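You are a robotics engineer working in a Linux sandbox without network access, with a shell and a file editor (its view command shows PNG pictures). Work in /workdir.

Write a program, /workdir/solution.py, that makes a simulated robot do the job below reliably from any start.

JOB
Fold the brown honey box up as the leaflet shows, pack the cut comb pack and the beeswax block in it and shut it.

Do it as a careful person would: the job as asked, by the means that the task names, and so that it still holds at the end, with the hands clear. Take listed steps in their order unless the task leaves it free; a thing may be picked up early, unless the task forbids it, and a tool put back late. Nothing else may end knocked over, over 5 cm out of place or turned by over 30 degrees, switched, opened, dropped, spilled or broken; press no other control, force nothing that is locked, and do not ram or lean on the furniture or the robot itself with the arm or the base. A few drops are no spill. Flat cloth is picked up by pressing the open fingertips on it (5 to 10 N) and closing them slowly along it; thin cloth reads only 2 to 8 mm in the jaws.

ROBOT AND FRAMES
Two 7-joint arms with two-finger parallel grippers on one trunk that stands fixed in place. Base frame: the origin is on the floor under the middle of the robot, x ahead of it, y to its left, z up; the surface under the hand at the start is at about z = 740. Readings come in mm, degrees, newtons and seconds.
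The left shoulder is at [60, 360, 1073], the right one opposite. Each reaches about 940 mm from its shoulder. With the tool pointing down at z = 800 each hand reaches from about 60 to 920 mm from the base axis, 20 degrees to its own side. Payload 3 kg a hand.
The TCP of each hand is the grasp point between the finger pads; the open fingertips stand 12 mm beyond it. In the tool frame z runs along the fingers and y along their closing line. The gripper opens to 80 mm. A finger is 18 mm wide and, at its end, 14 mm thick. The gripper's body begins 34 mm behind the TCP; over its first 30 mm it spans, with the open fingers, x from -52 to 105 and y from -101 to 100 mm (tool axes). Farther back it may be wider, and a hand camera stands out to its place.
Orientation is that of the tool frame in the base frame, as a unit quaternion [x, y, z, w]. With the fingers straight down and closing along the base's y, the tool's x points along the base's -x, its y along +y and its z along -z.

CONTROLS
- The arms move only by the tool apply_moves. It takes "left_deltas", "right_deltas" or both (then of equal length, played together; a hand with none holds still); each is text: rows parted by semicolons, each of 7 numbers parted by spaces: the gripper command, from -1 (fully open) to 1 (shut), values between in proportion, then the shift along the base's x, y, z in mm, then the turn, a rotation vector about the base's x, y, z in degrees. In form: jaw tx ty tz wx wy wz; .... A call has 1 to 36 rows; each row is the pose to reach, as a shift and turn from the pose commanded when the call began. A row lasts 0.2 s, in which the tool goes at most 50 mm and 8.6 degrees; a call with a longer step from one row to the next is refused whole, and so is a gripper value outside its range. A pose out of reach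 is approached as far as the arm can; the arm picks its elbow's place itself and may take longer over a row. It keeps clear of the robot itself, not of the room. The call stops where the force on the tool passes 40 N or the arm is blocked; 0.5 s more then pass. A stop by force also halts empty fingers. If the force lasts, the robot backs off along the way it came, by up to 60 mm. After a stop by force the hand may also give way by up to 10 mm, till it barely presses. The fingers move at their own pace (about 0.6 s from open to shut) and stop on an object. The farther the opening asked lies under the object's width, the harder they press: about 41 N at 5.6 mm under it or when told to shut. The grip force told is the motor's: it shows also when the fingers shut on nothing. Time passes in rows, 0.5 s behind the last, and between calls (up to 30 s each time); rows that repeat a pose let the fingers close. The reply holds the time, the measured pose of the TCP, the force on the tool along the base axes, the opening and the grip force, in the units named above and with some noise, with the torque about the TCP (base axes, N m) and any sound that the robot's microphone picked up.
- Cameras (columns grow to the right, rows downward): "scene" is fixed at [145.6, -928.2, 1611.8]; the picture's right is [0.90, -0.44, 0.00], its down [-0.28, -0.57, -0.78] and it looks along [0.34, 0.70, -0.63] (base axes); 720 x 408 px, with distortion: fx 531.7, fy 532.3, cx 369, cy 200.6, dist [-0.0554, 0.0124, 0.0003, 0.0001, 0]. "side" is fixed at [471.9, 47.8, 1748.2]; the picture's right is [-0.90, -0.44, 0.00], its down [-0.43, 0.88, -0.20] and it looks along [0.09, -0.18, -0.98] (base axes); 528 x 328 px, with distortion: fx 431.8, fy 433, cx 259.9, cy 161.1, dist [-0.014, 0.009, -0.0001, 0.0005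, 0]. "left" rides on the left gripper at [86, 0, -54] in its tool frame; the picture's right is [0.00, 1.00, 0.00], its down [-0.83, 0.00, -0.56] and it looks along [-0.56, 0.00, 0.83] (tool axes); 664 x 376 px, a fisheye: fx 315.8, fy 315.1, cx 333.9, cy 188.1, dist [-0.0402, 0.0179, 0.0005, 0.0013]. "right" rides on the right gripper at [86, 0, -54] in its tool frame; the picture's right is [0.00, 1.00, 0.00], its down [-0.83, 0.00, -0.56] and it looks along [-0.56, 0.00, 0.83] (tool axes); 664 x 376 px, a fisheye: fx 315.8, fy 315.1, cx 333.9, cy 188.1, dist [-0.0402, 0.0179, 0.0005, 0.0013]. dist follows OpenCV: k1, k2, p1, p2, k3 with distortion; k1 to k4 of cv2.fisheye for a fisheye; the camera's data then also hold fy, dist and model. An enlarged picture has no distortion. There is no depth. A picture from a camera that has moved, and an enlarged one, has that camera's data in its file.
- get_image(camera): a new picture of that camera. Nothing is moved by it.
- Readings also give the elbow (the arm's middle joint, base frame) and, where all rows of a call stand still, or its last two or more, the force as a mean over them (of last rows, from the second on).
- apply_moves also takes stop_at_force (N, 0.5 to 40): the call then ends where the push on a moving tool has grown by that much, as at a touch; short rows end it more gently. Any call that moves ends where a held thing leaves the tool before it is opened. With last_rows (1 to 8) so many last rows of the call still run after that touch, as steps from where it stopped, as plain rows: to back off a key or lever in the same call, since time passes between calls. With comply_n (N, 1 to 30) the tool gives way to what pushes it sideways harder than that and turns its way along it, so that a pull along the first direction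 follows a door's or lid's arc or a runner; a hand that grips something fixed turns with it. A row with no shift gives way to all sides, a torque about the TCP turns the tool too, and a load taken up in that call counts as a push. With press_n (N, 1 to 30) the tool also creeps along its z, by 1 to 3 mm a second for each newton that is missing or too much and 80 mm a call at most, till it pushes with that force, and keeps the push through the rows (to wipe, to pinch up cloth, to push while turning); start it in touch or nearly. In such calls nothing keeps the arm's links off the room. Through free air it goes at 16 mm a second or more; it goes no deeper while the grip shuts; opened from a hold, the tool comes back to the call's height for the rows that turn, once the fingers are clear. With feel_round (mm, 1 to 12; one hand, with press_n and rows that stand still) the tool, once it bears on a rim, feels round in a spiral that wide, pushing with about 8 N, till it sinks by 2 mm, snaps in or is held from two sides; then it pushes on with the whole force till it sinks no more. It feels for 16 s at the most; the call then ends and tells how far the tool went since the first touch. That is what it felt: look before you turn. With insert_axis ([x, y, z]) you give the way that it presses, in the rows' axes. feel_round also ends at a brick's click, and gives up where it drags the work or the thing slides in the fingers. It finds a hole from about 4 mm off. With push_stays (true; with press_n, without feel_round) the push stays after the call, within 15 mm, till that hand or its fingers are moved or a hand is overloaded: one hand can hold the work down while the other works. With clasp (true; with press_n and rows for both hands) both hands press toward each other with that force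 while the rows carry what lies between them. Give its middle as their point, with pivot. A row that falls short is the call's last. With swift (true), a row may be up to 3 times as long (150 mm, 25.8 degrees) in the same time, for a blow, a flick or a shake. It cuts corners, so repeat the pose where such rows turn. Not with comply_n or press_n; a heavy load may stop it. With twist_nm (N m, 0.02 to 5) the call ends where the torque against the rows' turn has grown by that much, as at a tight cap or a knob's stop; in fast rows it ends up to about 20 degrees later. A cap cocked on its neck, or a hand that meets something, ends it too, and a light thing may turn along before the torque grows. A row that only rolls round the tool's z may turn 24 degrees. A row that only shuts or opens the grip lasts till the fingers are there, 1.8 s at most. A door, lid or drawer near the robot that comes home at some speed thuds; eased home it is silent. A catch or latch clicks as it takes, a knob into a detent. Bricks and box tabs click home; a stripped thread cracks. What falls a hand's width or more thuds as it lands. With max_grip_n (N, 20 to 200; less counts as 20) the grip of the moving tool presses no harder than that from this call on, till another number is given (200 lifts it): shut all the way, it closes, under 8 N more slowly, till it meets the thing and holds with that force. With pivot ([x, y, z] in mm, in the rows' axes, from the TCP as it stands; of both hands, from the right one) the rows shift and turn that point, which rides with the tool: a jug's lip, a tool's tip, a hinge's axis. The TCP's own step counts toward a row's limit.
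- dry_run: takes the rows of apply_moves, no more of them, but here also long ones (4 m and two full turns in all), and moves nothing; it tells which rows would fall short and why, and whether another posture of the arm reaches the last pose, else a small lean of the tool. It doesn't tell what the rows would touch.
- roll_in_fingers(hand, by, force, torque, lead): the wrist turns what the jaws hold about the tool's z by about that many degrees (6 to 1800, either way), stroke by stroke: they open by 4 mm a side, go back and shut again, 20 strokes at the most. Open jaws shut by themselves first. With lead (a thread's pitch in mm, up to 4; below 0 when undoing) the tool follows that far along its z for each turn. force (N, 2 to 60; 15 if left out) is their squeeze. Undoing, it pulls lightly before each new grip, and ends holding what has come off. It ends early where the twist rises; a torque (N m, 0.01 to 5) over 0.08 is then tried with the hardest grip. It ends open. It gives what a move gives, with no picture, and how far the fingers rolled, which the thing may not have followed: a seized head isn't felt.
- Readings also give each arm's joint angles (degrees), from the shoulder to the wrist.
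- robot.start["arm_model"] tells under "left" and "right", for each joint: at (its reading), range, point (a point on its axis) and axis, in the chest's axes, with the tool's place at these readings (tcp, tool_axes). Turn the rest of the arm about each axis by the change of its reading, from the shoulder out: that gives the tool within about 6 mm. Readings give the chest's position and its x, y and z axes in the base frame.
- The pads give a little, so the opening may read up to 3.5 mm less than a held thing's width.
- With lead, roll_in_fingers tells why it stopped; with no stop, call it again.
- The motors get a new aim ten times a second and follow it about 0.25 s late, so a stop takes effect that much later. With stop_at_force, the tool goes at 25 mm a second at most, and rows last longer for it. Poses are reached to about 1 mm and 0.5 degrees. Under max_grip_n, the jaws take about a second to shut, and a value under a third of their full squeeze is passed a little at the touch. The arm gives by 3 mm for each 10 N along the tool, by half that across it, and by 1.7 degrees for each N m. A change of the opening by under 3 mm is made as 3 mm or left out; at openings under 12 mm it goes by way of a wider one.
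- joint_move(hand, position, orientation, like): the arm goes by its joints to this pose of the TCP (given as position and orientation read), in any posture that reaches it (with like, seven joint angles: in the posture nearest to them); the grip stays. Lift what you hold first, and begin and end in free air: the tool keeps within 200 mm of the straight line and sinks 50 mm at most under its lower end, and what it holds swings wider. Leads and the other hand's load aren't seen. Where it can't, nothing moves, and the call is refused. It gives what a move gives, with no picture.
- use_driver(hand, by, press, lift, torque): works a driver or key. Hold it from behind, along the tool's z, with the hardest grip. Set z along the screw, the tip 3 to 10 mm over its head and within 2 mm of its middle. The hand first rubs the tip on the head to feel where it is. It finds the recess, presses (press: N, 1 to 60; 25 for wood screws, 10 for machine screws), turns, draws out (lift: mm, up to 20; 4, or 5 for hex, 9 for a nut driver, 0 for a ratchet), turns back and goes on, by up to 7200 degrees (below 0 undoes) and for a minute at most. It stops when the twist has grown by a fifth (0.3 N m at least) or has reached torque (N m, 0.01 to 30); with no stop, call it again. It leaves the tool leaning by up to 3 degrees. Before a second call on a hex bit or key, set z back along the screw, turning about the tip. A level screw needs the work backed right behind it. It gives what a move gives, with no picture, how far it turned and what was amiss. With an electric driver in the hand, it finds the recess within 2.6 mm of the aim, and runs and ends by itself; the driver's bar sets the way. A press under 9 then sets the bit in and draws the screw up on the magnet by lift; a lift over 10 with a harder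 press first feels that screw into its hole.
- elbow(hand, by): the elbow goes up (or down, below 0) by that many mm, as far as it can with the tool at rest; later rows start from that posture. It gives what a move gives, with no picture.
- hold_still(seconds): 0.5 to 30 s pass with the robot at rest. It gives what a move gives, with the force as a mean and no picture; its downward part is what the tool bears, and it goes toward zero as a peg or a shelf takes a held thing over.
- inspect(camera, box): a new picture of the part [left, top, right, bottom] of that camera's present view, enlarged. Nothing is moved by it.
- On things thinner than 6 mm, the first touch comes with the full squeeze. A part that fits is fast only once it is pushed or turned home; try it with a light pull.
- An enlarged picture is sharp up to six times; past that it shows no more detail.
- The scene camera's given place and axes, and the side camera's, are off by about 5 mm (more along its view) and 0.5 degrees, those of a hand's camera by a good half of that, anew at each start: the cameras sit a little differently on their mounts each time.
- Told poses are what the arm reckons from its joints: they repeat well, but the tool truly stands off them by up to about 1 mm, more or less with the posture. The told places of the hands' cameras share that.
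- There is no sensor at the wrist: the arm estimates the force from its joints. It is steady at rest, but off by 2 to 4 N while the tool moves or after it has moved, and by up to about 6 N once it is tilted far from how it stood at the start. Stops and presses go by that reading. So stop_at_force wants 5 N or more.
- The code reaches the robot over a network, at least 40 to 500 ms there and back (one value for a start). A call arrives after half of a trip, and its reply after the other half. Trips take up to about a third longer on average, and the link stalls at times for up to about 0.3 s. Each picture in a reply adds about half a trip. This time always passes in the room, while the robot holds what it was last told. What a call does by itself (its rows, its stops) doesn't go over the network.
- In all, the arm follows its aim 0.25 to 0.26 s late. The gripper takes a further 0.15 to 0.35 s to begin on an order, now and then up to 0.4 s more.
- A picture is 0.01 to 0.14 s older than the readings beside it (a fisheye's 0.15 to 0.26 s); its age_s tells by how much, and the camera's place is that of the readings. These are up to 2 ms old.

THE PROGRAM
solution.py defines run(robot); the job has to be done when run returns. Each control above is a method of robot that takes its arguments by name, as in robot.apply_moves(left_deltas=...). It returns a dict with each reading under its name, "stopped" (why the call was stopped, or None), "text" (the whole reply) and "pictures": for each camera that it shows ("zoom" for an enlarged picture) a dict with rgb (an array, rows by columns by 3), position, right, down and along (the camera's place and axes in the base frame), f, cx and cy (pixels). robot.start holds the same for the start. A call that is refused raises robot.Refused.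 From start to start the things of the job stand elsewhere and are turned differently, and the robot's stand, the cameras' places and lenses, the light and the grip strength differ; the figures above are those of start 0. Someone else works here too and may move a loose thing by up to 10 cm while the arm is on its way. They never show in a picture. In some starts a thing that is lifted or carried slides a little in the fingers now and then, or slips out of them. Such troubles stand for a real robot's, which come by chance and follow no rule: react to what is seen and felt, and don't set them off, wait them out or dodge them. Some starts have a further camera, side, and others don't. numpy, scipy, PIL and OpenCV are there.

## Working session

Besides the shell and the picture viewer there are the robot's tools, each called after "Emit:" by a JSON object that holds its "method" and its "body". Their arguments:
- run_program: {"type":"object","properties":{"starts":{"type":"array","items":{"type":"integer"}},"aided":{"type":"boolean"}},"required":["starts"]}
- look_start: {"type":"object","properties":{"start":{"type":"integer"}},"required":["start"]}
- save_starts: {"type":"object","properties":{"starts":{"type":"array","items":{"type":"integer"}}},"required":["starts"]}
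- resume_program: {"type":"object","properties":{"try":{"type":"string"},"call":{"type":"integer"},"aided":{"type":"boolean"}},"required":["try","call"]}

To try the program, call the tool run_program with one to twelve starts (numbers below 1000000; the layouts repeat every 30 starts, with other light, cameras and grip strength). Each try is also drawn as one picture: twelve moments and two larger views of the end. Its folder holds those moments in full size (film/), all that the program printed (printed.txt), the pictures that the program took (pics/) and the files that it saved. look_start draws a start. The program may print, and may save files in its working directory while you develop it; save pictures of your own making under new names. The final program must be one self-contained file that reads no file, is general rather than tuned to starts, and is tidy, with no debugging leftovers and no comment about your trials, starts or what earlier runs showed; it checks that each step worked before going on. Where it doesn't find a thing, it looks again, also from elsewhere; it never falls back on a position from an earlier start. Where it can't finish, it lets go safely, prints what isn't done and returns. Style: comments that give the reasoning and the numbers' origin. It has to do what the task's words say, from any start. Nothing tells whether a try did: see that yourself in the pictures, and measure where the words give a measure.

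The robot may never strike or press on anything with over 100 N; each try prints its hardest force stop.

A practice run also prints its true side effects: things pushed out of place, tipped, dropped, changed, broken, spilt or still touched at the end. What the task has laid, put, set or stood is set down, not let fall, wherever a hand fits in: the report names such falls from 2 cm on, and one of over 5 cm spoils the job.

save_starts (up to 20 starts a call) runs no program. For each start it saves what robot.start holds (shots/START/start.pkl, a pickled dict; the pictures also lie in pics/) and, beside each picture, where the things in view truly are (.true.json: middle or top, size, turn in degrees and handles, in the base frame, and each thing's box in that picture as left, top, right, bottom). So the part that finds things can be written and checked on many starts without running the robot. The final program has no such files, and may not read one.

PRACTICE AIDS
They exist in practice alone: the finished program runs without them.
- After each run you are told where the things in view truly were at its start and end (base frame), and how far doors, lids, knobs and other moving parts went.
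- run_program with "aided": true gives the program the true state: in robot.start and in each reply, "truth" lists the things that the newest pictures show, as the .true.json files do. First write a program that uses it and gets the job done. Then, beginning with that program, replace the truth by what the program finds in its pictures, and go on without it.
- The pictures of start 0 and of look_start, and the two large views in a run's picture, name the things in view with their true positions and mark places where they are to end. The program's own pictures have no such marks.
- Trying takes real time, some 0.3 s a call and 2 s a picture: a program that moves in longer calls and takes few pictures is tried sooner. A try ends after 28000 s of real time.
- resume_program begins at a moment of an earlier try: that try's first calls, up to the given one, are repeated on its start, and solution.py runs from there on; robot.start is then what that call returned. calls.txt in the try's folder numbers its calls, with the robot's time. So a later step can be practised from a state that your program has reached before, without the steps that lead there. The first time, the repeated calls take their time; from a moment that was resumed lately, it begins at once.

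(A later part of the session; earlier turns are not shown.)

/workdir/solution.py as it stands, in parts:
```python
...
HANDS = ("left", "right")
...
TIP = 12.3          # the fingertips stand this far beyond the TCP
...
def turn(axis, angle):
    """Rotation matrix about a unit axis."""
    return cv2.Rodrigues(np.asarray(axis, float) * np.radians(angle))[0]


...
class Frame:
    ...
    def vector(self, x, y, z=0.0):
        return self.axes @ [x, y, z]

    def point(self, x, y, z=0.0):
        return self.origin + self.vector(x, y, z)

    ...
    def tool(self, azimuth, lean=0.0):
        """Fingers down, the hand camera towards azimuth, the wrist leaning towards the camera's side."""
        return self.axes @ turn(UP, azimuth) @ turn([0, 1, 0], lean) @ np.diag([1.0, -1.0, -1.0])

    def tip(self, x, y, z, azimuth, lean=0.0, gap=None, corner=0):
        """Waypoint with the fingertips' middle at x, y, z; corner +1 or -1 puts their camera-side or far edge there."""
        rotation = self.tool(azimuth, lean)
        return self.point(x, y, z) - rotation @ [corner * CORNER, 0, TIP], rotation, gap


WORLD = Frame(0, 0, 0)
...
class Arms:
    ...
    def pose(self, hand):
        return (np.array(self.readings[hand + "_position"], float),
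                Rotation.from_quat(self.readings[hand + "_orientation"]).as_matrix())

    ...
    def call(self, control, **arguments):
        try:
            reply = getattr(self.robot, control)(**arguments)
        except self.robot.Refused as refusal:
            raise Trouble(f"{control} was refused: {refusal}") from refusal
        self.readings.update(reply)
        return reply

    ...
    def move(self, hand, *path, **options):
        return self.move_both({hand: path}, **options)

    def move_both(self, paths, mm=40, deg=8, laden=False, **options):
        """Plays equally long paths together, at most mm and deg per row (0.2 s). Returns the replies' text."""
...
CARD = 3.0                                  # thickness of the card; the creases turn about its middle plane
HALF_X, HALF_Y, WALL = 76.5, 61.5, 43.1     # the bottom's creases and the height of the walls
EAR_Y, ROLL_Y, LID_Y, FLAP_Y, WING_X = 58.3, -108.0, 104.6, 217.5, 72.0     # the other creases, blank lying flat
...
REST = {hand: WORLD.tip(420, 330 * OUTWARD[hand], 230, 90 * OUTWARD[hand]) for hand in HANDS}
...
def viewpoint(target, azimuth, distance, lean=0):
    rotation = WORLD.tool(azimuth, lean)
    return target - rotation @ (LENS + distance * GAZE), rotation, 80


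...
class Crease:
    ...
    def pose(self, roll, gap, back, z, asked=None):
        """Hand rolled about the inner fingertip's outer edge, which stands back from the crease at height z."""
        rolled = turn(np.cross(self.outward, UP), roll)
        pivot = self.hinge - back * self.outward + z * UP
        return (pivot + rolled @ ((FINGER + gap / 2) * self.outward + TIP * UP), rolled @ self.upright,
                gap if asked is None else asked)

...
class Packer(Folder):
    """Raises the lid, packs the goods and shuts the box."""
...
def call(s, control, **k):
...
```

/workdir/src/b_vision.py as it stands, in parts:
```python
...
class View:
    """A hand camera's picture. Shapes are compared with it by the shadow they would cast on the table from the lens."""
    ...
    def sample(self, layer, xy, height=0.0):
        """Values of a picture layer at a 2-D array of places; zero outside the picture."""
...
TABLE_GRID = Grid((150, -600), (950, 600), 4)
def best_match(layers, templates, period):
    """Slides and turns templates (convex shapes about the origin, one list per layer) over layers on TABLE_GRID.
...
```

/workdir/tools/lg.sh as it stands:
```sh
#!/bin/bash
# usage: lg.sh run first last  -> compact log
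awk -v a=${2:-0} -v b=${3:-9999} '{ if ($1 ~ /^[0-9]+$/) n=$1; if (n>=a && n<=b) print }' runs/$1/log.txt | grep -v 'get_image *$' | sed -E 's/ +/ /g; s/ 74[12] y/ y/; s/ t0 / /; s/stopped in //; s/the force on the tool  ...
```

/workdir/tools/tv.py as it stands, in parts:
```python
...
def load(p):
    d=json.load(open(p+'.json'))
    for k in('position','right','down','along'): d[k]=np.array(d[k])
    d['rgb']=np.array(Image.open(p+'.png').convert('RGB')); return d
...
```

```bash
cd /workdir; F='s/fw=[0-9/]* wt=[0-9/]* iw=[0-9/]* //; s/[lr][fb]e=[-0-9/]* //g'; tools/lg.sh 048_start16 330 445 260 | grep -v 'hold_still *$' | grep 'SEE\|stand_back\|close_lid\|start_back_wall:113[2-5]' | sed "$F" | cut -c1-150 | head -60; echo 10; tools/lg.sh 048_start10 404 450 260 | grep -v 'hold_still *$' | grep -v 'draw_out\|hold_front' | sed "$F" | cut -c1-150
```

```text
 SEE 528.6 -48.1 y-0.8 err(0.6 0.9 -0.1) lf=19/18 rs=90/89 rlw=89/90 ls=90/89 llw=96/96 ag 0.99 0.99 True
 SEE 528.5 -53.6 y-0.9 err(0.5 0.4 -0.2) lf=74/75 rs=90/89 rlw=90/90 ls=90/89 llw=96/96 ag 1.01 1.00 True
352 775.6 start_back_wall:1132 box 529 -54 743 y-1.0 t2 L(70.3 122.1 91.2)(73.1 122.1 91.2) g2.8 f25.3 F(2 6 -1) fw=91 bw=41 l=6 
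354 779.4 start_back_wall:1134 box 529 -54 y-1.0 L(70.0 155.8 50.0)(72.8 155.8 50.0) g2.8 f24.7 F(2 2 -0) fw=90 bw=18 l=0 
355 780.6 start_back_wall:1135 box 529 -54 y-1.0 L(58.5 156.9 50.4)(83.1 157.0 50.6) g24.6 f0.0 F(0 1 -1) bw=16 
 SEE 528.8 -56.6 y-0.7 err(-0.2 -1.7 0.3) bw=17/16 lf=72/75 rs=89/89 rlw=90/90 ls=89/89 llw=96/96 ag 0.98 0.98 True
362 791.9 stand_back_wall:1143 box 529 -55 y-1.0 L(-1.3 296.2 95.8)(-1.3 296.2 95.8) g0.0 f19.3 F(-0 1 -1) 
365 800.3 stand_back_wall:1145 box 529 -55 y-1.0 L(-1.4 210.0 14.6)(-1.4 210.0 14.6) g0.0 f19.3 F(0 2 0) fw=89 
366 808.1 stand_back_wall:1146 box 529 -56 743 y-1.0 t1 L(-0.8 110.6 103.5)(-0.8 110.6 103.5) g0.0 f19.4 F(0 3 -0) fw=91 bw=64 l=6 lf=0 
367 812.1 stand_back_wall:1146 box 529 -56 y-1.0 L(-0.2 46.5 107.1)(-0.2 46.5 107.1) g0.0 f19.7 F(1 3 3) fw=90 bw=91 l=19 lf=-75 
369 820.7 stand_back_wall:1148 box 529 -56 y-1.0 L(-1.7 297.7 146.5)(-1.7 297.7 146.5) g0.0 f19.7 F(1 1 -1) bw=42 l=6 lf=-12 
370 822.1 stand_back_wall:1150 box 529 -56 y-1.0 R(19.3 -52.6 105.6)(-20.7 -52.9 105.5) g40.0 f0.0 F(1 -4 0) fw=89 
 SEE 529.6 -57.1 y-0.8 err(0.6 -1.1 0.2) bw=44/42 l=4/6 lf=74/-12 rs=89/89 rlw=90/90 ls=89/89 llw=96/96 ag 0.78 0.79 0.51 0.59 True
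 SEE 529.7 -55.8 y-0.8 err(0.7 0.2 0.2) bw=45/42 l=4/6 lf=74/-12 rs=89/89 rlw=91/90 ls=89/89 llw=97/96 ag 0.98 0.99 True
 SEE 529.8 -56.5 y-0.8 err(0.8 -0.5 0.2) bw=45/42 l=4/6 lf=74/-12 rs=89/89 rlw=91/90 ls=89/89 llw=97/96 ag 0.96 0.96 True
 SEE 529.4 -57.9 y-0.8 err(0.5 -1.9 0.2) bw=44/42 l=4/6 lf=74/-12 rs=89/89 rlw=91/90 ls=89/89 llw=97/96 ag 0.96 0.97 True
406 884.1 close_lid:1232 box 529 -56 y-1.0 L(-0.5 295.3 145.8)(-0.5 295.3 145.8) g0.0 f19.5 F(0 1 -1) 
409 892.1 close_lid:1234 box 529 -56 y-1.0 L(0.4 159.8 69.3)(0.4 159.8 69.3) g0.0 f19.5 F(-1 1 -0) bw=46 lf=-11 
410 899.9 close_lid:1235 box 529 -56 y-1.0 L(-0.0 39.9 103.4)(-0.0 39.9 103.4) g0.0 f19.6 F(-0 2 1) bw=91 l=24 lf=-17 
411 902.5 close_lid:1235 box 530 -56 y-1.0 L(-0.6 11.0 81.3)(-0.6 11.0 81.3) g0.0 f19.6 F(-1 2 0) l=55 lf=-16 
412 907.1 close_lid:1236 box 530 -57 y-1.0 R(20.0 -94.1 80.5)(-19.6 -94.1 80.3) g39.6 f0.0 F(-1 -2 -1) fw=89 l=54 
413 908.5 close_lid:1237 box 529 -58 y-1.0 L(0.3 8.4 75.1)(0.3 8.4 75.1) g0.0 f19.8 F(0 2 2) l=62 
 SEE 529.4 -57.9 y-0.8 err(0.4 0.1 0.2) bw=88/91 l=65/62 lf=74/-16 rs=89/89 rlw=91/90 ls=89/89 llw=97/96 ag 0.01 0.01 0.00 0.00 False
415 921.7 close_lid:1240 box 529 -58 y-1.0 R(20.9 -53.2 66.9)(-18.7 -53.2 66.7) g39.6 f0.1 F(1 -2 1) bw=90 lf=-20 
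416 925.7 close_lid:1242 box 530 -59 y-1.0 L(-0.5 4.1 64.6)(-0.5 4.1 64.6) g0.0 f19.5 F(-2 4 4) R(19.4 -56.2 49.9)(-20.2 -56.2 50.0) g39.6 f0.1 F(-0 -
417 928.5 close_lid:1244 box 530 -60 y-1.0 R(20.3 -85.4 53.3)(-19.3 -85.4 53.4) g39.6 f0.1 F(0 -2 -1) l=76 lf=-16 
418 929.7 close_lid:1246 box 530 -60 y-1.0 L(-0.4 2.3 59.2)(-0.4 2.3 59.2) g0.0 f19.5 F(-1 2 2) l=81 
419 930.7 close_lid:1246 box 530 -60 y-1.0 L(-0.0 1.5 56.1)(-0.0 1.5 56.1) g0.0 f20.1 F(-2 2 2) l=84 lf=-20 
420 931.7 close_lid:1246 box 530 -60 y-1.0 L(-0.1 1.3 53.6)(-0.1 1.3 53.6) g0.0 f20.0 F(-0 2 4) l=87 lf=-29 
421 932.7 close_lid:1246 box 530 -61 y-1.0 L(-0.1 1.8 52.2)(-0.1 1.8 52.2) g0.0 f19.9 F(-2 4 7) l=89 lf=-34 
422 933.7 close_lid:1246 box 530 -61 y-1.0 L(0.1 1.6 52.1)(0.1 1.6 52.1) g0.0 f19.3 F(-4 6 14) lf=-35 
423 944.3 close_lid:1249 box 531 -62 y-1.0 hold_still bw=90 lf=-36 
424 945.9 close_lid:1250 box 531 -62 y-1.0 L(-1.5 1.6 56.1)(-1.5 1.6 56.1) g0.0 f19.6 F(-1 1 1) bw=89 l=87 lf=-22 
425 947.5 close_lid:1251 box 531 -62 y-1.0 L(-2.3 40.8 116.2)(-2.3 40.8 116.2) g0.0 f19.8 F(0 -1 -0) R(18.4 -114.2 104.8)(-21.2 -114.3 104.9) g39.6 f0
 SEE 529.4 -57.9 y-0.8 err(-1.6 4.1 0.2) bw=88/52 l=92/53 lf=87/-16 rs=89/89 rlw=91/90 ls=89/89 llw=97/96 ag 0.54 0.56 0.54 0.56 False
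 SEE 530.4 -63.2 y-1.5 err(-0.6 -1.2 -0.5) bw=59/52 l=44/53 lf=87/-16 rs=87/89 rlw=91/90 ls=92/89 llw=97/96 ag 0.69 0.67 0.67 0.76 True
436 971.6 close_lid:1232 box 531 -62 y-1.0 L(1.6 296.1 145.4)(1.6 296.1 145.4) g0.0 f19.6 F(-1 1 -1) 
439 979.2 close_lid:1234 box 531 -62 y-1.0 L(0.7 160.9 69.7)(0.7 160.9 69.7) g0.0 f19.4 F(-0 -1 -0) 
440 987.0 close_lid:1235 box 531 -62 y-1.0 L(-0.7 40.4 103.2)(-0.7 40.4 103.2) g0.0 f20.0 F(0 -0 -1) bw=64 l=62 
441 989.6 close_lid:1235 box 533 -65 y-2.0 L(-1.9 13.3 85.6)(-1.9 13.3 85.6) g0.0 f19.8 F(1 -0 8) fw=91 bw=81 l=64 rlw=97 
442 994.2 close_lid:1236 box 533 -65 y-2.0 R(18.1 -91.1 80.5)(-21.5 -91.5 80.7) g39.6 f0.1 F(-1 1 -1) fw=89 llw=95 bw=82 l=65 rlw=92 
443 995.6 close_lid:1237 box 533 -65 y-2.0 L(-2.3 10.5 75.3)(-2.3 10.5 75.3) g0.0 f19.6 F(0 0 1) bw=84 l=70 
 SEE 530.4 -63.2 y-1.5 err(-2.7 1.7 0.5) bw=88/84 l=65/70 lf=87/-16 rs=87/89 rlw=91/92 ls=92/89 llw=97/95 ag 0.01 0.01 0.04 0.03 False
445 1008.6 close_lid:1240 box 533 -65 y-2.0 R(18.0 -52.2 66.9)(-21.6 -52.5 67.1) g39.6 f0.0 F(3 -3 0) 
10
 SEE 483.3 -36.3 y-3.7 err(1.3 -0.2 -0.2) rs=91/89 rlw=86/87 ls=89/89 llw=91/92 ag 1.05 1.04 True
405 791.2 view:494 box 482 -36 y-3.5 L(-22.0 37.9 157.8)(-21.6 117.8 159.3) g79.9 f0.0 F(-2 0 3) 
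 SEE 484.1 -34.4 y-3.7 err(2.0 1.7 -0.2) rs=90/89 rlw=86/87 ls=89/89 llw=91/92 ag 0.99 0.99 True
407 793.9 bite:772 box 482 -36 y-3.5 L(1.3 204.8 5.8)(1.8 258.8 2.5) g54.1 f0.1 F(-1 1 2) 
408 795.7 bite:773 box 482 -36 y-3.5 L(1.7 205.5 3.4)(1.9 259.2 0.8) g53.7 f0.1 F(-6 1 17) 
409 797.5 bite:775 box 482 -38 y-3.5 L(2.7 203.8 3.4)(2.3 259.1 1.0) g55.4 f6.2 F(-3 15 18) 
410 799.4 bite:777 box 483 -41 y-3.6 L(2.2 203.3 2.8)(2.4 256.7 1.0) g53.4 f0.1 F(-8 10 38) 
411 800.2 bite:779 box 483 -41 y-3.6 L(2.2 203.3 2.8)(2.4 256.6 1.0) g53.4 f0.0 F(-7 9 36) 
412 801.2 bite:781 box 482 -41 y-3.9 L(2.7 204.1 3.3)(2.8 252.7 1.3) g48.6 f0.6 F(-1 1 4) STOP row 1 (left hand):  at 40 N 
417 812.4 view:494 box 482 -41 y-3.9 L(-20.8 43.8 164.0)(-21.3 123.7 164.1) g79.9 f0.1 F(-1 -0 3) 
 SEE 483.2 -39.9 y-4.2 err(1.1 1.2 -0.3) rs=91/89 rlw=86/87 ls=90/89 llw=91/92 ag 0.94 0.99 True
419 815.2 bite:772 box 482 -41 y-3.9 L(2.6 203.9 9.9)(2.9 257.9 5.8) g54.1 f0.0 F(-1 1 2) 
420 817.0 bite:773 box 482 -41 y-3.9 L(1.6 203.9 5.2)(1.9 257.9 1.4) g54.1 f0.0 F(-3 -0 7) 
421 818.8 bite:775 box 482 -42 y-3.9 L(1.8 198.1 4.9)(1.8 252.4 1.4) g54.4 f2.1 F(-4 5 8) 
422 820.7 bite:777 box 482 -44 y-3.9 L(2.7 198.3 3.2)(3.0 252.4 1.2) g54.1 f0.5 F(-8 5 26) 
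423 821.5 bite:779 box 482 -44 y-3.9 L(2.7 198.3 3.2)(3.0 252.4 1.2) g54.1 f1.3 F(-8 5 26) 
424 823.2 bite:781 box 481 -44 y-4.3 L(2.8 199.9 2.7)(2.5 251.9 0.9) g52.0 f13.4 F(-9 5 26) 
425 826.8 stroke:802 box 482 -45 y-3.9 L(3.3 199.8 6.6)(3.3 244.5 22.9) g47.6 f10.0 F(-2 7 23) lf=39 
427 829.6 stroke:808 box 481 -46 y-4.3 L(1.6 201.7 17.0)(1.3 244.2 33.5) g45.6 f0.0 F(-0 -1 0) lf=17 
428 831.0 stroke:809 box 481 -46 y-4.3 L(1.4 185.6 112.1)(1.2 265.5 112.3) g79.9 f0.0 F(1 -0 2) 
429 832.6 view:494 box 481 -46 y-4.3 L(-20.9 44.2 163.7)(-21.1 124.1 164.0) g79.9 f0.0 F(-2 -1 1) 
 SEE 483.2 -43.9 y-4.3 err(2.0 2.2 0.0) lf=18/17 rs=90/89 rlw=86/87 ls=90/89 llw=91/92 ag 0.99 0.99 True
431 835.0 bite:772 box 481 -46 y-4.3 L(1.5 187.6 10.2)(1.6 258.6 5.8) g71.1 f0.0 F(-0 -0 3) 
432 836.7 bite:773 box 481 -46 y-4.3 L(1.6 186.3 5.4)(1.8 257.3 1.3) g71.1 f0.1 F(-2 -0 7) 
433 838.5 bite:775 box 481 -46 y-4.3 L(1.9 180.5 4.8)(1.7 252.1 1.2) g71.7 f3.2 F(-3 7 9) 
434 840.5 bite:777 box 482 -47 y-3.9 L(3.2 178.7 2.8)(3.3 250.0 0.6) g71.4 f1.0 F(-9 6 25) 
435 841.2 bite:779 box 482 -47 y-3.9 L(3.1 178.7 2.8)(3.2 250.0 0.6) g71.4 f1.2 F(-8 6 25) 
436 842.4 bite:781 box 482 -48 y-3.9 L(3.6 181.7 2.8)(3.6 249.6 1.2) g68.0 f11.2 F(-8 7 27) lf=18 
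437 850.4 stroke:802 box 482 -51 y-3.9 L(3.1 182.7 8.0)(3.2 208.2 21.7) g28.9 f0.1 F(1 7 25) lf=118 
439 857.8 stroke:805 box 482 -54 y-3.9 L(3.3 182.9 6.6)(3.4 239.1 26.1) g59.5 f0.2 F(2 1 16) lf=68 llw=91 
440 859.5 stroke:808 box 481 -53 y-3.9 L(2.5 184.4 19.2)(2.8 240.6 39.9) g59.8 f0.1 F(-0 1 3) iw=98 
441 861.0 stroke:809 box 481 -53 y-3.9 L(2.3 188.4 111.8)(2.8 268.3 111.6) g79.9 f0.0 F(-1 -1 3) 
442 862.5 view:494 box 481 -53 y-3.9 L(-20.5 46.8 163.3)(-19.9 126.7 163.6) g79.9 f0.0 F(-1 1 2) 
 SEE 482.8 -51.4 y-4.1 err(1.7 1.7 -0.2) lf=67/68 rs=90/89 rlw=87/87 ls=90/89 llw=91/91 ag 1.01 1.00 True
444 866.1 start_back_wall:1128 box 481 -53 y-3.9 L(58.2 167.9 90.9)(88.8 167.8 90.9) g30.6 f0.1 F(-2 0 -0) 
447 873.4 start_back_wall:1130 box 481 -53 y-3.9 L(58.5 168.3 18.3)(89.1 168.4 18.3) g30.6 f0.1 F(-2 0 2) iw=97 
448 874.9 start_back_wall:1131 box 482 -52 y-3.9 L(71.7 167.0 17.9)(74.4 167.0 17.9) g2.7 f38.4 F(-1 -1 1) rlw=90 
449 878.9 start_back_wall:1132 box 482 -53 746 y-4.0 t4 L(72.7 126.4 90.0)(75.4 126.4 90.0) g2.7 f38.3 F(1 11 4) l=21 bw=24 fw=91 
450 880.5 start_back_wall:1133 box 482 -53 745 y-4.0 t3 hold_still l=18 bw=28 
```

```bash
cd /workdir; tools/lg.sh 048_start8 273 279 175 | grep -v 'hold_still *$'; echo; for s in 0 5 13 16 10; do echo "= $s"; tools/lg.sh 048_start$s 0 999 175 | grep 'lock_front:102[4-9]\|lock_front:1030' | grep -B1 'click' | cut -d' ' -f1,4-; done; echo; tools/lg.sh 048_start10 465 490 230 | grep -v 'hold_still *$' | grep -v 'draw_out\|hold_front' | sed 's/fw=[0-9/]* wt=[0-9/]* iw=[0-9/]* //; s/[lr][fb]e=[-0-9/]* //g' | cut -c1-150 | tail -14
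```

```text
273 581.7 hold_down:612 box 583 -39 y2.1 L(-40.1 161.5 2.6)(39.9 161.5 2.6) g80.0 f0.1 F(-3 6 23) 
274 583.1 lock_front:1012 box 583 -39 y2.1 R(0.7 -136.8 46.2)(0.5 -102.8 66.1) g39.4 f0.0 F(2 -1 -1) 
275 587.3 lock_front:1013 box 583 -39 y2.1 R(-0.2 -68.8 50.3)(-0.2 -34.5 69.8) g39.4 f0.1 F(-4 -3 9) rfe=90 fw=70 wt=46 iw=69 
276 588.7 lock_front:1016 box 583 -39 y2.1 R(-0.2 -60.2 50.5)(-0.1 -25.8 68.5) g38.8 f0.1 F(-4 -1 18) rs=88 rfe=101 fw=80 wt=57 iw=56 
277 589.9 lock_front:1016 box 583 -39 y2.1 R(0.1 -58.2 48.3)(0.1 -22.1 62.4) g38.8 f0.2 F(-8 -3 26) rs=92 rfe=99 fw=81 wt=72 iw=48 ls=88 
278 591.1 lock_front:1016 box 583 -39 y2.1 R(0.3 -58.7 47.4)(0.4 -21.9 58.2) g38.4 f0.0 F(-10 -1 34) rfe=97 fw=80 wt=79 bw=-1 iw=40 l=1 ls=89 
279 592.2 lock_front:1016 box 584 -28 y2.5 R(0.1 -71.6 48.1)(0.6 -33.0 57.6) g39.7 f0.0 F(3 -2 3) rfe=92 fw=67 wt=56 iw=60 STOP row 3 (right hand):  at 44 N 

= 0
261 box 561 -61 745 y4.3 t3 R(-0.9 -62.3 14.5)(-0.9 -53.1 14.5) g9.2 f21.3 F(-8 -5 26) wt=73 iw=108 
262 box 561 -61 y4.3 t1 R(-2.6 -66.3 16.4)(-2.5 -46.1 16.5) g20.2 f0.0 F(-12 -3 34) ls=89 rs=89 bw=0 fw=91 wt=82 rlw=2 iw=98 heard: click, click
= 5
234 box 490 -40 y2.8 R(-0.9 -63.1 11.1)(-0.9 -54.0 11.0) g9.1 f22.0 F(-8 -6 15) wt=67 iw=112 
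235 box 490 -40 y2.8 R(-1.4 -63.1 11.8)(-1.4 -53.8 11.8) g9.3 f21.7 F(-10 -7 21) ls=89 rs=89 rlw=1 wt=80 iw=101 heard: click, click
= 13
246 box 495 -39 745 y2.5 t3 R(0.4 -62.7 14.8)(0.4 -53.3 14.8) g9.4 f20.0 F(-8 -4 26) iw=101 rlw=3 wt=79 ls=89 rs=89 
247 box 495 -39 743 y2.5 t1 R(-1.4 -66.7 16.4)(-1.3 -46.4 16.5) g20.3 f0.0 F(-12 -3 35) iw=97 rlw=2 wt=82 fw=91 bw=0 heard: click, click
= 16
255 box 525 -38 746 y-0.7 t3 R(1.4 -63.2 15.3)(1.3 -53.8 15.3) g9.4 f18.3 F(-8 -7 28) wt=76 iw=105 l=0 
256 box 525 -38 743 y-0.7 t1 R(-0.6 -67.7 17.0)(-0.8 -47.3 17.1) g20.4 f0.1 F(-12 -4 34) ls=89 fw=91 wt=82 bw=0 iw=98 rs=89 rlw=2 heard: click, click
= 10
325 box 473 -32 744 y-1.8 t2 R(0.9 -62.3 13.1)(0.8 -53.1 13.1) g9.2 f17.7 F(-7 -7 25) wt=72 iw=108 
326 box 473 -32 745 y-1.8 t3 R(0.9 -62.2 13.9)(0.9 -53.0 13.9) g9.2 f18.5 F(-9 -8 27) rlw=3 rs=89 ls=89 wt=80 iw=101 heard: click, click

 SEE 482.1 -50.9 y-5.0 err(-0.1 3.1 -1.0) bw=41/41 l=4/8 lf=67/-16 rs=89/89 rlw=90/87 ls=88/89 llw=90/91 ag 0.82 0.84 0.81 0.83 True
476 937.5 look:563 box 482 -54 y-4.0 L(-129.0 375.8 228.8)(-49.3 381.2 229.4) g79.9 f0.0 F(-0 1 2) R(-3.4 -276.9 229.9)(-83.1 -282.3 230.1) g79.9 f0.0
477 939.6 view:494 box 482 -54 y-4.0 R(53.1 -343.3 31.7)(-26.6 -348.9 31.9) g79.9 f0.1 F(0 -0 1) 
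 FIND comb pack None
479 941.9 view:494 box 482 -54 y-4.0 R(52.8 -343.1 200.3)(-26.9 -348.7 200.5) g79.9 f0.1 F(1 -1 -0) 
 FIND comb pack None
483 946.8 view:494 box 482 -54 y-4.0 R(39.7 34.1 164.6)(-40.2 35.6 164.9) g79.9 f0.0 F(1 -1 2) 
 SEE 483.3 -50.7 y-3.8 err(1.1 3.4 0.2) bw=45/41 l=4/8 lf=67/-16 rs=89/89 rlw=87/87 ls=88/89 llw=93/91 ag 1.00 1.01 True
 FIND comb pack None
485 950.6 overview:499 box 482 -54 y-4.0 L(-46.6 351.5 299.4)(33.1 357.2 299.3) g79.9 f0.1 F(-3 1 1) R(75.3 -240.5 300.7)(-4.4 -246.2 300.6) g79.9 f0.
 FIND comb pack (array([ 471., -403.]), 89) err [ 1. -1.] 0.4
488 952.3 recheck:1202 box 482 -54 y-4.0 L(-128.3 376.3 229.2)(-48.6 381.9 229.6) g79.9 f0.1 F(-1 -1 2) 
489 954.9 view:494 box 482 -54 y-4.0 R(53.3 -346.0 31.8)(-26.4 -350.9 31.8) g79.9 f0.2 F(0 -0 -1) 
 FIND comb pack None
```

```bash
cd /workdir; ls runs/048_start10/pics | grep png | tail -22 | tr '\n' ' '; cat tools/tv.py; cat tools/mont.py
```

```text
529_left.png 530_right.png 533_right.png 535_right.png 539_right.png 541_left.png 542_right.png 545_right.png 547_right.png 551_right.png 554_left.png 555_right.png 558_right.png 560_right.png 564_right.png 566_left.png 567_right.png 570_right.png 572_right.png 576_right.png 578_left.png 579_right.png import sys,json,glob,pickle,time,numpy as np,cv2
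from PIL import Image
exec(open('/workdir/src/a_core.py').read()+open('/workdir/src/b_vision.py').read())
np.set_printoptions(precision=1,suppress=True,linewidth=200)
def load(p):
    d=json.load(open(p+'.json'))
    for k in('position','right','down','along'): d[k]=np.array(d[k])
    d['rgb']=np.array(Image.open(p+'.png').convert('RGB')); return d
def truths(run):
    f=open(run+'/truth.pkl','rb'); out=[]
    try:
        while 1: out.append(pickle.load(f))
    except EOFError: return out
def runpics(run): return [p[:-4] for p in sorted(glob.glob(run+'/pics/*.png')) if '/000_' not in p]
FLAT={**{n:0. for n in CREASES}}
def pix(view,xy):
    H,W=view.table.shape; U,V=np.meshgrid(np.arange(W,dtype=np.float32),np.arange(H,dtype=np.float32))
    return np.c_[view.sample(U,xy[None])[0],view.sample(V,xy[None])[0]]
def draw(view,state,S=2):
    im=cv2.resize(view.picture['rgb'],None,fx=S,fy=S,interpolation=cv2.INTER_CUBIC); P=box_pieces(state)
    w,n=outline(view,P)
    for u,v in pix(view,view.cast(w@np.vstack(P))): cv2.circle(im,(int((u+.5)*S),int((v+.5)*S)),1,(255,0,255),-1)
    w,n,r,_=find_edges(view,P,2.5)
    if len(r):
        for u,v in pix(view,view.cast(view.position+r@view.axes.T)): cv2.circle(im,(int((u+.5)*S),int((v+.5)*S)),1,(0,255,255),-1)
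    return im
import sys
from PIL import Image, ImageDraw
# mont.py out cols files...
out=sys.argv[1]; cols=int(sys.argv[2]); fs=sys.argv[3:]
ims=[Image.open(f).convert('RGB') for f in fs]
w=max(i.width for i in ims); h=max(i.height for i in ims)
rows=(len(ims)+cols-1)//cols
M=Image.new('RGB',(w*cols,h*rows))
for k,(i,f) in enumerate(zip(ims,fs)):
    ImageDraw.Draw(i).text((3,3),f.split('/')[-1],fill=(255,255,0))
    M.paste(i,((k%cols)*w,(k//cols)*h))
M.save(out)
```

```bash
cd /workdir; python3 tools/mont.py view/a.png 2 runs/048_start10/pics/533_right.png runs/048_start10/pics/535_right.png; python3 - <<'EOF'
exec(open('/workdir/tools/tv.py').read())
for p in ('533_right','535_right','542_right'):
    v=View(load('runs/048_start10/pics/'+p),np.zeros(6))
    rgb=v.picture['rgb'].astype(float)
    ev=lambda l:v.sample(getattr(v,l),TABLE_GRID.xy,20)
    band=lambda a,b:np.array([(x,y) for x in (a,b) for y in (-25,25)])
    print(p,best_match([ev('yellow'),ev('label')-ev('yellow')],[[band(-38,-19),band(19,38)],[band(-11,11)]],180), v.table.mean())
    pts=np.array([[(470,-402),(470,-430),(470,-374),(400,-330)]],float)
    print([[int(v.sample(rgb[...,c].astype(np.float32),pts,20)[0,i]) for c in range(3)] for i in range(4)])
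    cv2.imwrite('view/m_%s.png'%p,np.dstack([v.label,v.table,v.yellow])*255)
EOF
python3 tools/mont.py view/b.png 2 runs/048_start10/pics/533_right.png runs/048_start10/pics/535_right.png view/m_533_right.png view/m_535_right.png
```

```text
533_right ({'x': np.int64(466), 'y': np.int64(-400), 'yaw': 90.0}, np.float32(0.6955337)) 0.5866805
[[87, 79, 75], [145, 104, 56], [137, 110, 87], [58, 58, 55]]
535_right ({'x': np.int64(466), 'y': np.int64(-400), 'yaw': 90.0}, np.float32(0.66159606)) 0.4569862
[[147, 136, 122], [166, 123, 65], [172, 134, 97], [81, 91, 84]]
542_right ({'x': np.int64(466), 'y': np.int64(-400), 'yaw': 90.0}, np.float32(0.96793205)) 0.43179634
[[160, 148, 134], [194, 150, 102], [184, 140, 92], [89, 99, 91]][ WARN:0@1.178] global loadsave.cpp:1063 imwrite_ Unsupported depth image for selected encoder is fallbacked to CV_8U.
```

View /workdir/view/b.png

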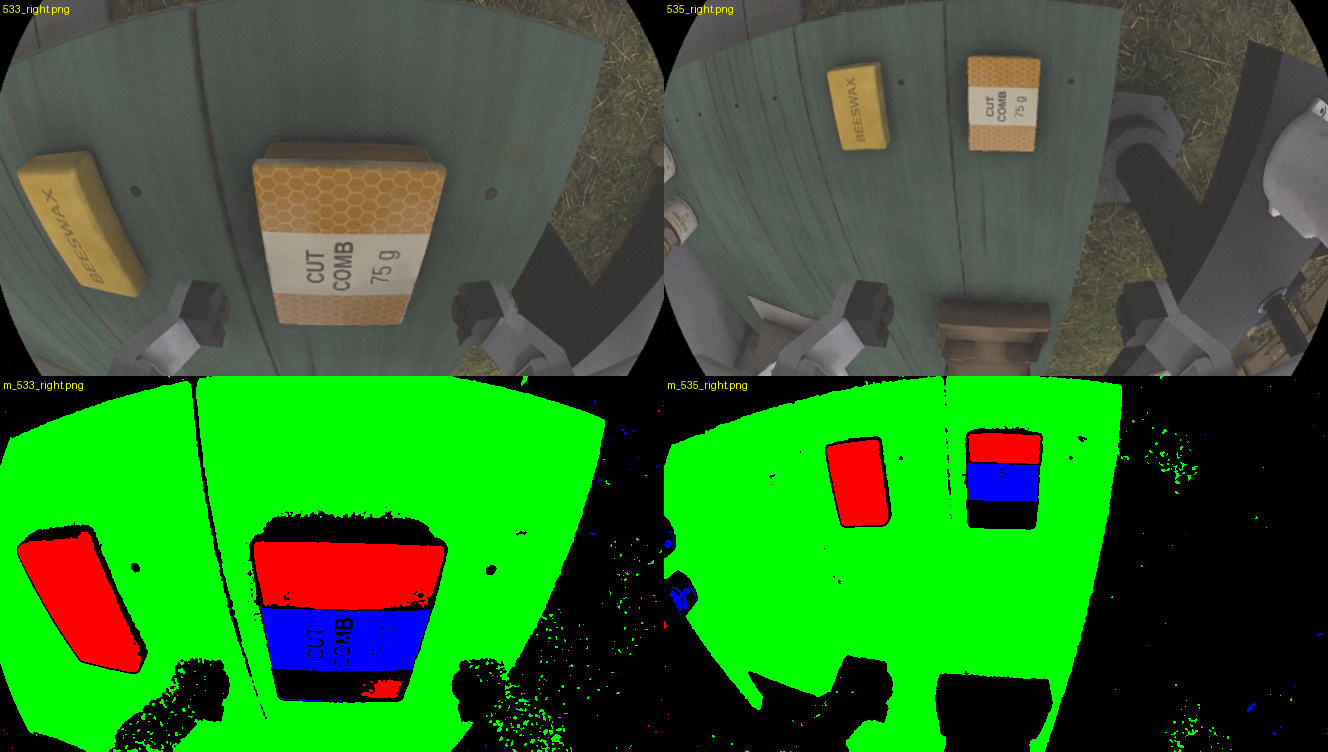

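```bash
cd /workdir
cat > exp/e30.py <<'EOF'
def run(robot):
    j=Packer(robot); A=j.arms
    def q(tag):
        print(tag, round(A.readings['time_s'],1), *[(np.round(A.readings[h+'_joint angles']).astype(int), np.round(A.readings[h+'_elbow']).astype(int)) for h in HANDS])
    q('start')
    t=j.move_both({h:[REST[h]] for h in HANDS}); print(t); q('rest')
    home={h:A.readings[h+'_joint angles'] for h in HANDS}
    j.state.update(x=470,y=-45,yaw=0); B=j.box
    for k in range(2):
        j.move('right',B.tip(90,0,110,-90),B.tip(0,-110,110,-180),viewpoint(B.point(0,0),-90,300,-12)); q('a')
        j.move('right',WORLD.tip(600,50,90,20),WORLD.tip(500,-400,90,-90),REST['right']); q('b')
    for like in (home['right'],[0,-20,0,150,0,40,0],[-20,-20,20,150,0,40,0]):
        try:
            r=A.call('joint_move',hand='right',position=list(map(float,REST['right'][0])),orientation=list(map(float,Rotation.from_matrix(REST['right'][1]).as_quat())),like=like); q('jm'); print(A.pose('right')[0]-REST['right'][0], r['text'][:150].replace('\n','|'))
        except Trouble as e: print(e)
    A.call('joint_move',hand='right',position=list(map(float,REST['right'][0])),orientation=list(map(float,Rotation.from_matrix(REST['right'][1]).as_quat())),like=home['right'])
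    B.origin[2]+=30
    def handle(angle, height=17, gap=None):
        raised = turn(B.vector(1, 0), angle); rotation = raised @ B.tool(90, 28)
        tips = B.point(0, HALF_Y, CARD / 2) + raised @ B.vector(WING_X, WALL + 62, height)
        return tips - TIP * rotation[:, 2], rotation, gap
    for hx in (0,-45):
        j.move('left',handle(0,90,30)); j.move('right',B.tip(hx,-58,100,-90,44,40,corner=1),B.tip(hx,-58,47,-90,44,40,corner=1)); q('hold')
        for a in (30,40,48,55,62,70,78,86):
            try: j.move('left',handle(a),mm=10,deg=3); print(hx,a,A.pose('left')[0]-A.aim['left'][0],end=';')
            except Trouble as e: print(a,str(e)[-90:]); break
        q('top'); j.move('left',handle(20,60)); j.move('right',B.tip(hx,-58,100,-90,44,40,corner=1))
    for y,z,l in ((200,50,45),(160,90,50),(60,100,50),(55,70,50),(10,60,40)):
        try: j.move('left',B.tip(0,y,z,90,l,0,corner=-1)); q('push %d %d'%(y,z))
        except Trouble as e: print(y,z,str(e)[-90:])
EOF
cat src/[a-e]_*.py exp/e30.py > solution.py; sed -i 's/^def run(robot):\n    j=/&/' solution.py; echo 'np.set_printoptions(precision=1,suppress=True)' >> solution.py
```

```text
(no output)
```

Emit:
{"method": "run_program", "body": {"starts": [5], "aided": true}}

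```text
start 5: the program ran to its end; ended at 78 s after 34 calls; force stops 0; side effects: none; picture: runs/049_start5/film.png
truly, at the start (base frame, mm): brown honey box middle [481.0, -61.0, 741.0], turned -90.0 degrees; cut comb pack middle [527.0, 220.0, 750.0], turned -14.0 degrees; brown honey box inside top [483.0, -61.0, 743.0], turned -90.0 degrees; beeswax block middle [529.0, -324.0, 748.0], turned 92.0 degrees; brown honey box left lid wing middle [645.0, 28.0, 741.0], turned to 0.0 degrees (shut 90.0, open 0.0); brown honey box left back ear middle [563.0, 38.0, 741.0], turned to 0.0 degrees (shut 90.0, open 0.0); brown honey box left side middle [481.0, 37.0, 741.0], turned to 0.0 degrees (shut 90.0, open 0.0); brown honey box right back ear middle [565.0, -158.0, 741.0], turned to 0.0 degrees (shut 90.0, open 0.0); brown honey box lid middle [643.0, -60.0, 741.0], turned to -0.0 degrees (shut 90.0, open 0.0); brown honey box back wall middle [565.0, -60.0, 741.0], turned to -0.0 degrees (shut 90.0, open 0.0); brown honey box right side middle [482.0, -159.0, 741.0], turned to 0.0 degrees (shut 90.0, open 0.0); brown honey box lid flap middle [716.0, -59.0, 741.0], turned to 0.0 degrees (shut 90.0, open 0.0); brown honey box right lid wing middle [646.0, -148.0, 741.0], turned to 0.0 degrees (shut 90.0, open 0.0); leaflet middle [885.0, -42.0, 873.0], turned -87.0 degrees; brown honey box left front ear middle [395.0, 36.0, 741.0], turned to -0.0 degrees (shut 90.0, open 0.0); brown honey box right front ear middle [397.0, -160.0, 741.0], turned to -0.0 degrees (shut 90.0, open 0.0)
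truly, at the end (base frame, mm): brown honey box middle [481.0, -61.0, 741.0], turned -90.0 degrees; cut comb pack middle [527.0, 220.0, 750.0], turned -14.0 degrees; brown honey box inside top [483.0, -61.0, 743.0], turned -90.0 degrees; beeswax block middle [529.0, -324.0, 748.0], turned 92.0 degrees; brown honey box left side middle [481.0, 37.0, 741.0], turned to 0.0 degrees (shut 90.0, open 0.0); brown honey box front wall middle [398.0, -62.0, 741.0], turned to -0.0 degrees (shut 90.0, open 0.0); brown honey box left front ear middle [395.0, 36.0, 741.0], turned to -0.0 degrees (shut 90.0, open 0.0); brown honey box back wall middle [565.0, -60.0, 741.0], turned to -0.0 degrees (shut 90.0, open 0.0); brown honey box wall top middle [373.0, -62.0, 741.0], turned to -0.0 degrees (shut 90.0, open 0.0); brown honey box left back ear middle [563.0, 38.0, 741.0], turned to 0.0 degrees (shut 90.0, open 0.0); brown honey box right front ear middle [397.0, -160.0, 741.0], turned to -0.0 degrees (shut 90.0, open 0.0); brown honey box inner wall middle [349.0, -62.0, 741.0], turned to 0.0 degrees (shut 90.0, open 0.0); brown honey box right side middle [482.0, -159.0, 741.0], turned to 0.0 degrees (shut 90.0, open 0.0); brown honey box right back ear middle [565.0, -158.0, 741.0], turned to 0.0 degrees (shut 90.0, open 0.0); brown honey box lid middle [643.0, -60.0, 741.0], turned to -0.0 degrees (shut 90.0, open 0.0); brown honey box left lid wing middle [645.0, 28.0, 741.0], turned to 0.0 degrees (shut 90.0, open 0.0)
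truly, parts that move: brown honey box left lid wing turns from 90 (shut) to 0 (open) degrees: 0 at the start, 0 to 0 on the way, 0 at the end; brown honey box left back ear turns from 90 (shut) to 0 (open) degrees: 0 at the start, 0 to 0 on the way, 0 at the end; brown honey box left side turns from 90 (shut) to 0 (open) degrees: 0 at the start, 0 to 0 on the way, 0 at the end; brown honey box right back ear turns from 90 (shut) to 0 (open) degrees: 0 at the start, 0 to 0 on the way, 0 at the end; brown honey box lid turns from 90 (shut) to 0 (open) degrees: -0 at the start, -0 to -0 on the way, -0 at the end; brown honey box back wall turns from 90 (shut) to 0 (open) degrees: -0 at the start, -0 to -0 on the way, -0 at the end; brown honey box right side turns from 90 (shut) to 0 (open) degrees: 0 at the start, 0 to 0 on the way, 0 at the end; brown honey box lid flap turns from 90 (shut) to 0 (open) degrees: 0 at the start, 0 to 0 on the way, 0 at the end
-81]), array([   0,  387, 1393])) (array([ 58, -42, -56, 157, -41,  58, -54]), array([  25, -548, 1337]))
[-0.3 -0.1 -0.4] time_s: 35.1|left_position: [419.7, 329.7, 982.3]|left_orientation: [0.706, 0.708, -0.001, 0.001]|left_force: [-1.0, -1.6, 0.8]|left_ft_torque: [0.04,
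jm 36.6 (array([ 13, -26,  -9, 159,  -5,  47, -81]), array([   0,  387, 1393])) (array([ 34, -29, -31, 158, -19,  49, -71]), array([   7, -447, 1383]))
[ 0.5 -0.1  0.1] time_s: 36.6|left_position: [419.8, 329.8, 982.2]|left_orientation: [0.706, 0.708, -0.001, 0.0]|left_force: [-0.4, -1.6, 1.1]|left_ft_torque: [0.09, -
hold 42.6 (array([  28,   16,   -6,  133,   56,   33, -116]), array([ 208,  290, 1355])) (array([  40,   17,  -16,  140,   91,   43, -146]), array([ 204, -268, 1351]))
0 30 [ 0.2 -0.2 -0.1];0 40 [ 0.5 -0.   0.7];0 48 [-0.1  0.2  0.5];0 55 [-0.3  0.2 -0.4];0 62 [ 0.   1.9 -0.3];70  arm can: row 1 (row 1: the arm would meet the other arm; short by 5.0 mm and 3.0 degrees)
top 51.3 (array([ 66,  34, -29, 104, -10,  67, -45]), array([ 193,  159, 1293])) (array([  40,   17,  -16,  140,   91,   43, -146]), array([ 204, -268, 1351]))
hold 56.9 (array([  28,   16,   -5,  132,   56,   34, -116]), array([ 209,  291, 1355])) (array([  41,   13,  -14,  147,   96,   41, -150]), array([ 184, -277, 1363]))
-45 30 [0.8 0.7 0.4];-45 40 [0.9 0.4 0.4];-45 48 [ 0.7  0.1 -0.2];-45 55 [ 0.6  0.2 -0.1];-45 62 [-0.3  0.1 -0.1];70  arm can: row 3 (row 3: the arm would meet the other arm; short by 5.0 mm and 3.0 degrees)
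top 67.7 (array([ 12,  42,  38,  95, -48,  90, -23]), array([ 304,  256, 1264])) (array([  41,   13,  -14,  147,   96,   41, -150]), array([ 184, -278, 1364]))
push 200 50 73.1 (array([-66,  58,  62, 149, -34,  10, -71]), array([ 244,  594, 1207])) (array([  41,    3,  -14,  150,   86,   39, -139]), array([ 145, -312, 1385]))
push 160 90 74.9 (array([-66,  61,  68, 150, -32,  10, -68]), array([ 248,  596, 1198])) (array([  41,    3,  -14,  150,   86,   39, -139]), array([ 145, -312, 1385]))
push 60 100 76.1 (array([-46,  58,  65, 144, -28,   0, -59]), array([ 312,  513, 1214])) (array([  41,    3,  -14,  150,   86,   39, -139]), array([ 145, -312, 1385]))
push 55 70 77.1 (array([-42,  60,  60, 142, -29,  -3, -61]), array([ 327,  502, 1196])) (array([  41,    3,  -14,  150,   86,   39, -139]), array([ 145, -312, 1385]))
push 10 60 78.3 (array([-25,  49,  55, 137, -23,  -2, -52]), array([ 332,  411, 1246])) (array([  41,    3,  -14,  150,   86,   39, -139]), array([ 145, -312, 1385]))
```

```bash
cd /workdir; head -32 runs/049_start5/printed.txt | sed 's/array//g' | cut -c1-170 | grep -v '^\[.*time_s' 
```

```text
start 0.0 (([ 17,  11,   4, 111,  -1,  58,  21]), ([ 193,  314, 1368])) (([  3,  -8,   3, 129,   0,  59,   6]), ([  96, -353, 1397]))
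time_s: 3.0
left_position: [419.7, 329.7, 982.0]
left_orientation: [0.708, 0.706, -0.001, 0.002]
left_force: [1.7, -1.0, 0.2]
left_ft_torque: [0.19, 0.02, -0.07]
left_finger_gap: 80.0
left_finger_force: 0.1
left_joint angles: [13.2, -26.1, -9.0, 159.2, -5.1, 46.5, -81.5]
left_elbow: [-0.9, 387.1, 1393.0]
right_position: [420.2, -330.1, 982.1]
right_orientation: [-0.707, 0.707, -0.001, 0.002]
right_force: [0.9, 2.1, -1.5]
right_ft_torque: [-0.06, 0.21, -0.07]
right_finger_gap: 80.0
right_finger_force: 0.0
right_joint angles: [13.1, -26.1, -8.9, 159.3, -5.3, 46.4, -81.3]
right_elbow: [-1.0, -387.1, 1393.0]
left joints allow a turn about the tool's z of: [170.0, -250.0]
right joints allow a turn about the tool's z of: [250.0, -170.0]
chest position: [0.5, -0.2, 1072.9]
chest axes: [[1.0, 0.0, -0.0004], [0.0, 1.0, 0.0001], [0.0004, -0.0001, 1.0]]
rest 3.0 (([ 13, -26,  -9, 159,  -5,  46, -82]), ([  -1,  387, 1393])) (([ 13, -26,  -9, 159,  -5,  46, -81]), ([  -1, -387, 1393]))
a 10.3 (([ 13, -26,  -9, 159,  -5,  47, -81]), ([   0,  387, 1393])) (([ 38,   6,   1, 127, -12,  55, -44]), ([ 151, -286, 1378]))
b 17.5 (([ 13, -26,  -9, 159,  -5,  47, -81]), ([   0,  387, 1393])) (([ 10, -26,  -6, 159,  -4,  46, -82]), ([  -2, -380, 1393]))
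a 24.8 (([ 13, -26,  -9, 159,  -5,  47, -81]), ([   0,  387, 1393])) (([ 37,   6,   2, 127, -12,  55, -43]), ([ 151, -287, 1378]))
b 32.0 (([ 13, -26,  -9, 159,  -5,  47, -81]), ([   0,  387, 1393])) (([ 10, -26,  -6, 159,  -4,  46, -82]), ([  -2, -379, 1393]))
jm 33.0 (([ 13, -26,  -9, 159,  -5,  47, -81]), ([   0,  387, 1393])) (([ 12, -26,  -8, 159,  -5,  47, -81]), ([   0, -385, 1393]))
jm 35.1 (([ 13, -26,  -9, 159,  -5,  47, -81]), ([   0,  387, 1393])) (([ 58, -42, -56, 157, -41,  58, -54]), ([  25, -548, 1337]))
jm 36.6 (([ 13, -26,  -9, 159,  -5,  47, -81]), ([   0,  387, 1393])) (([ 34, -29, -31, 158, -19,  49, -71]), ([   7, -447, 1383]))
```

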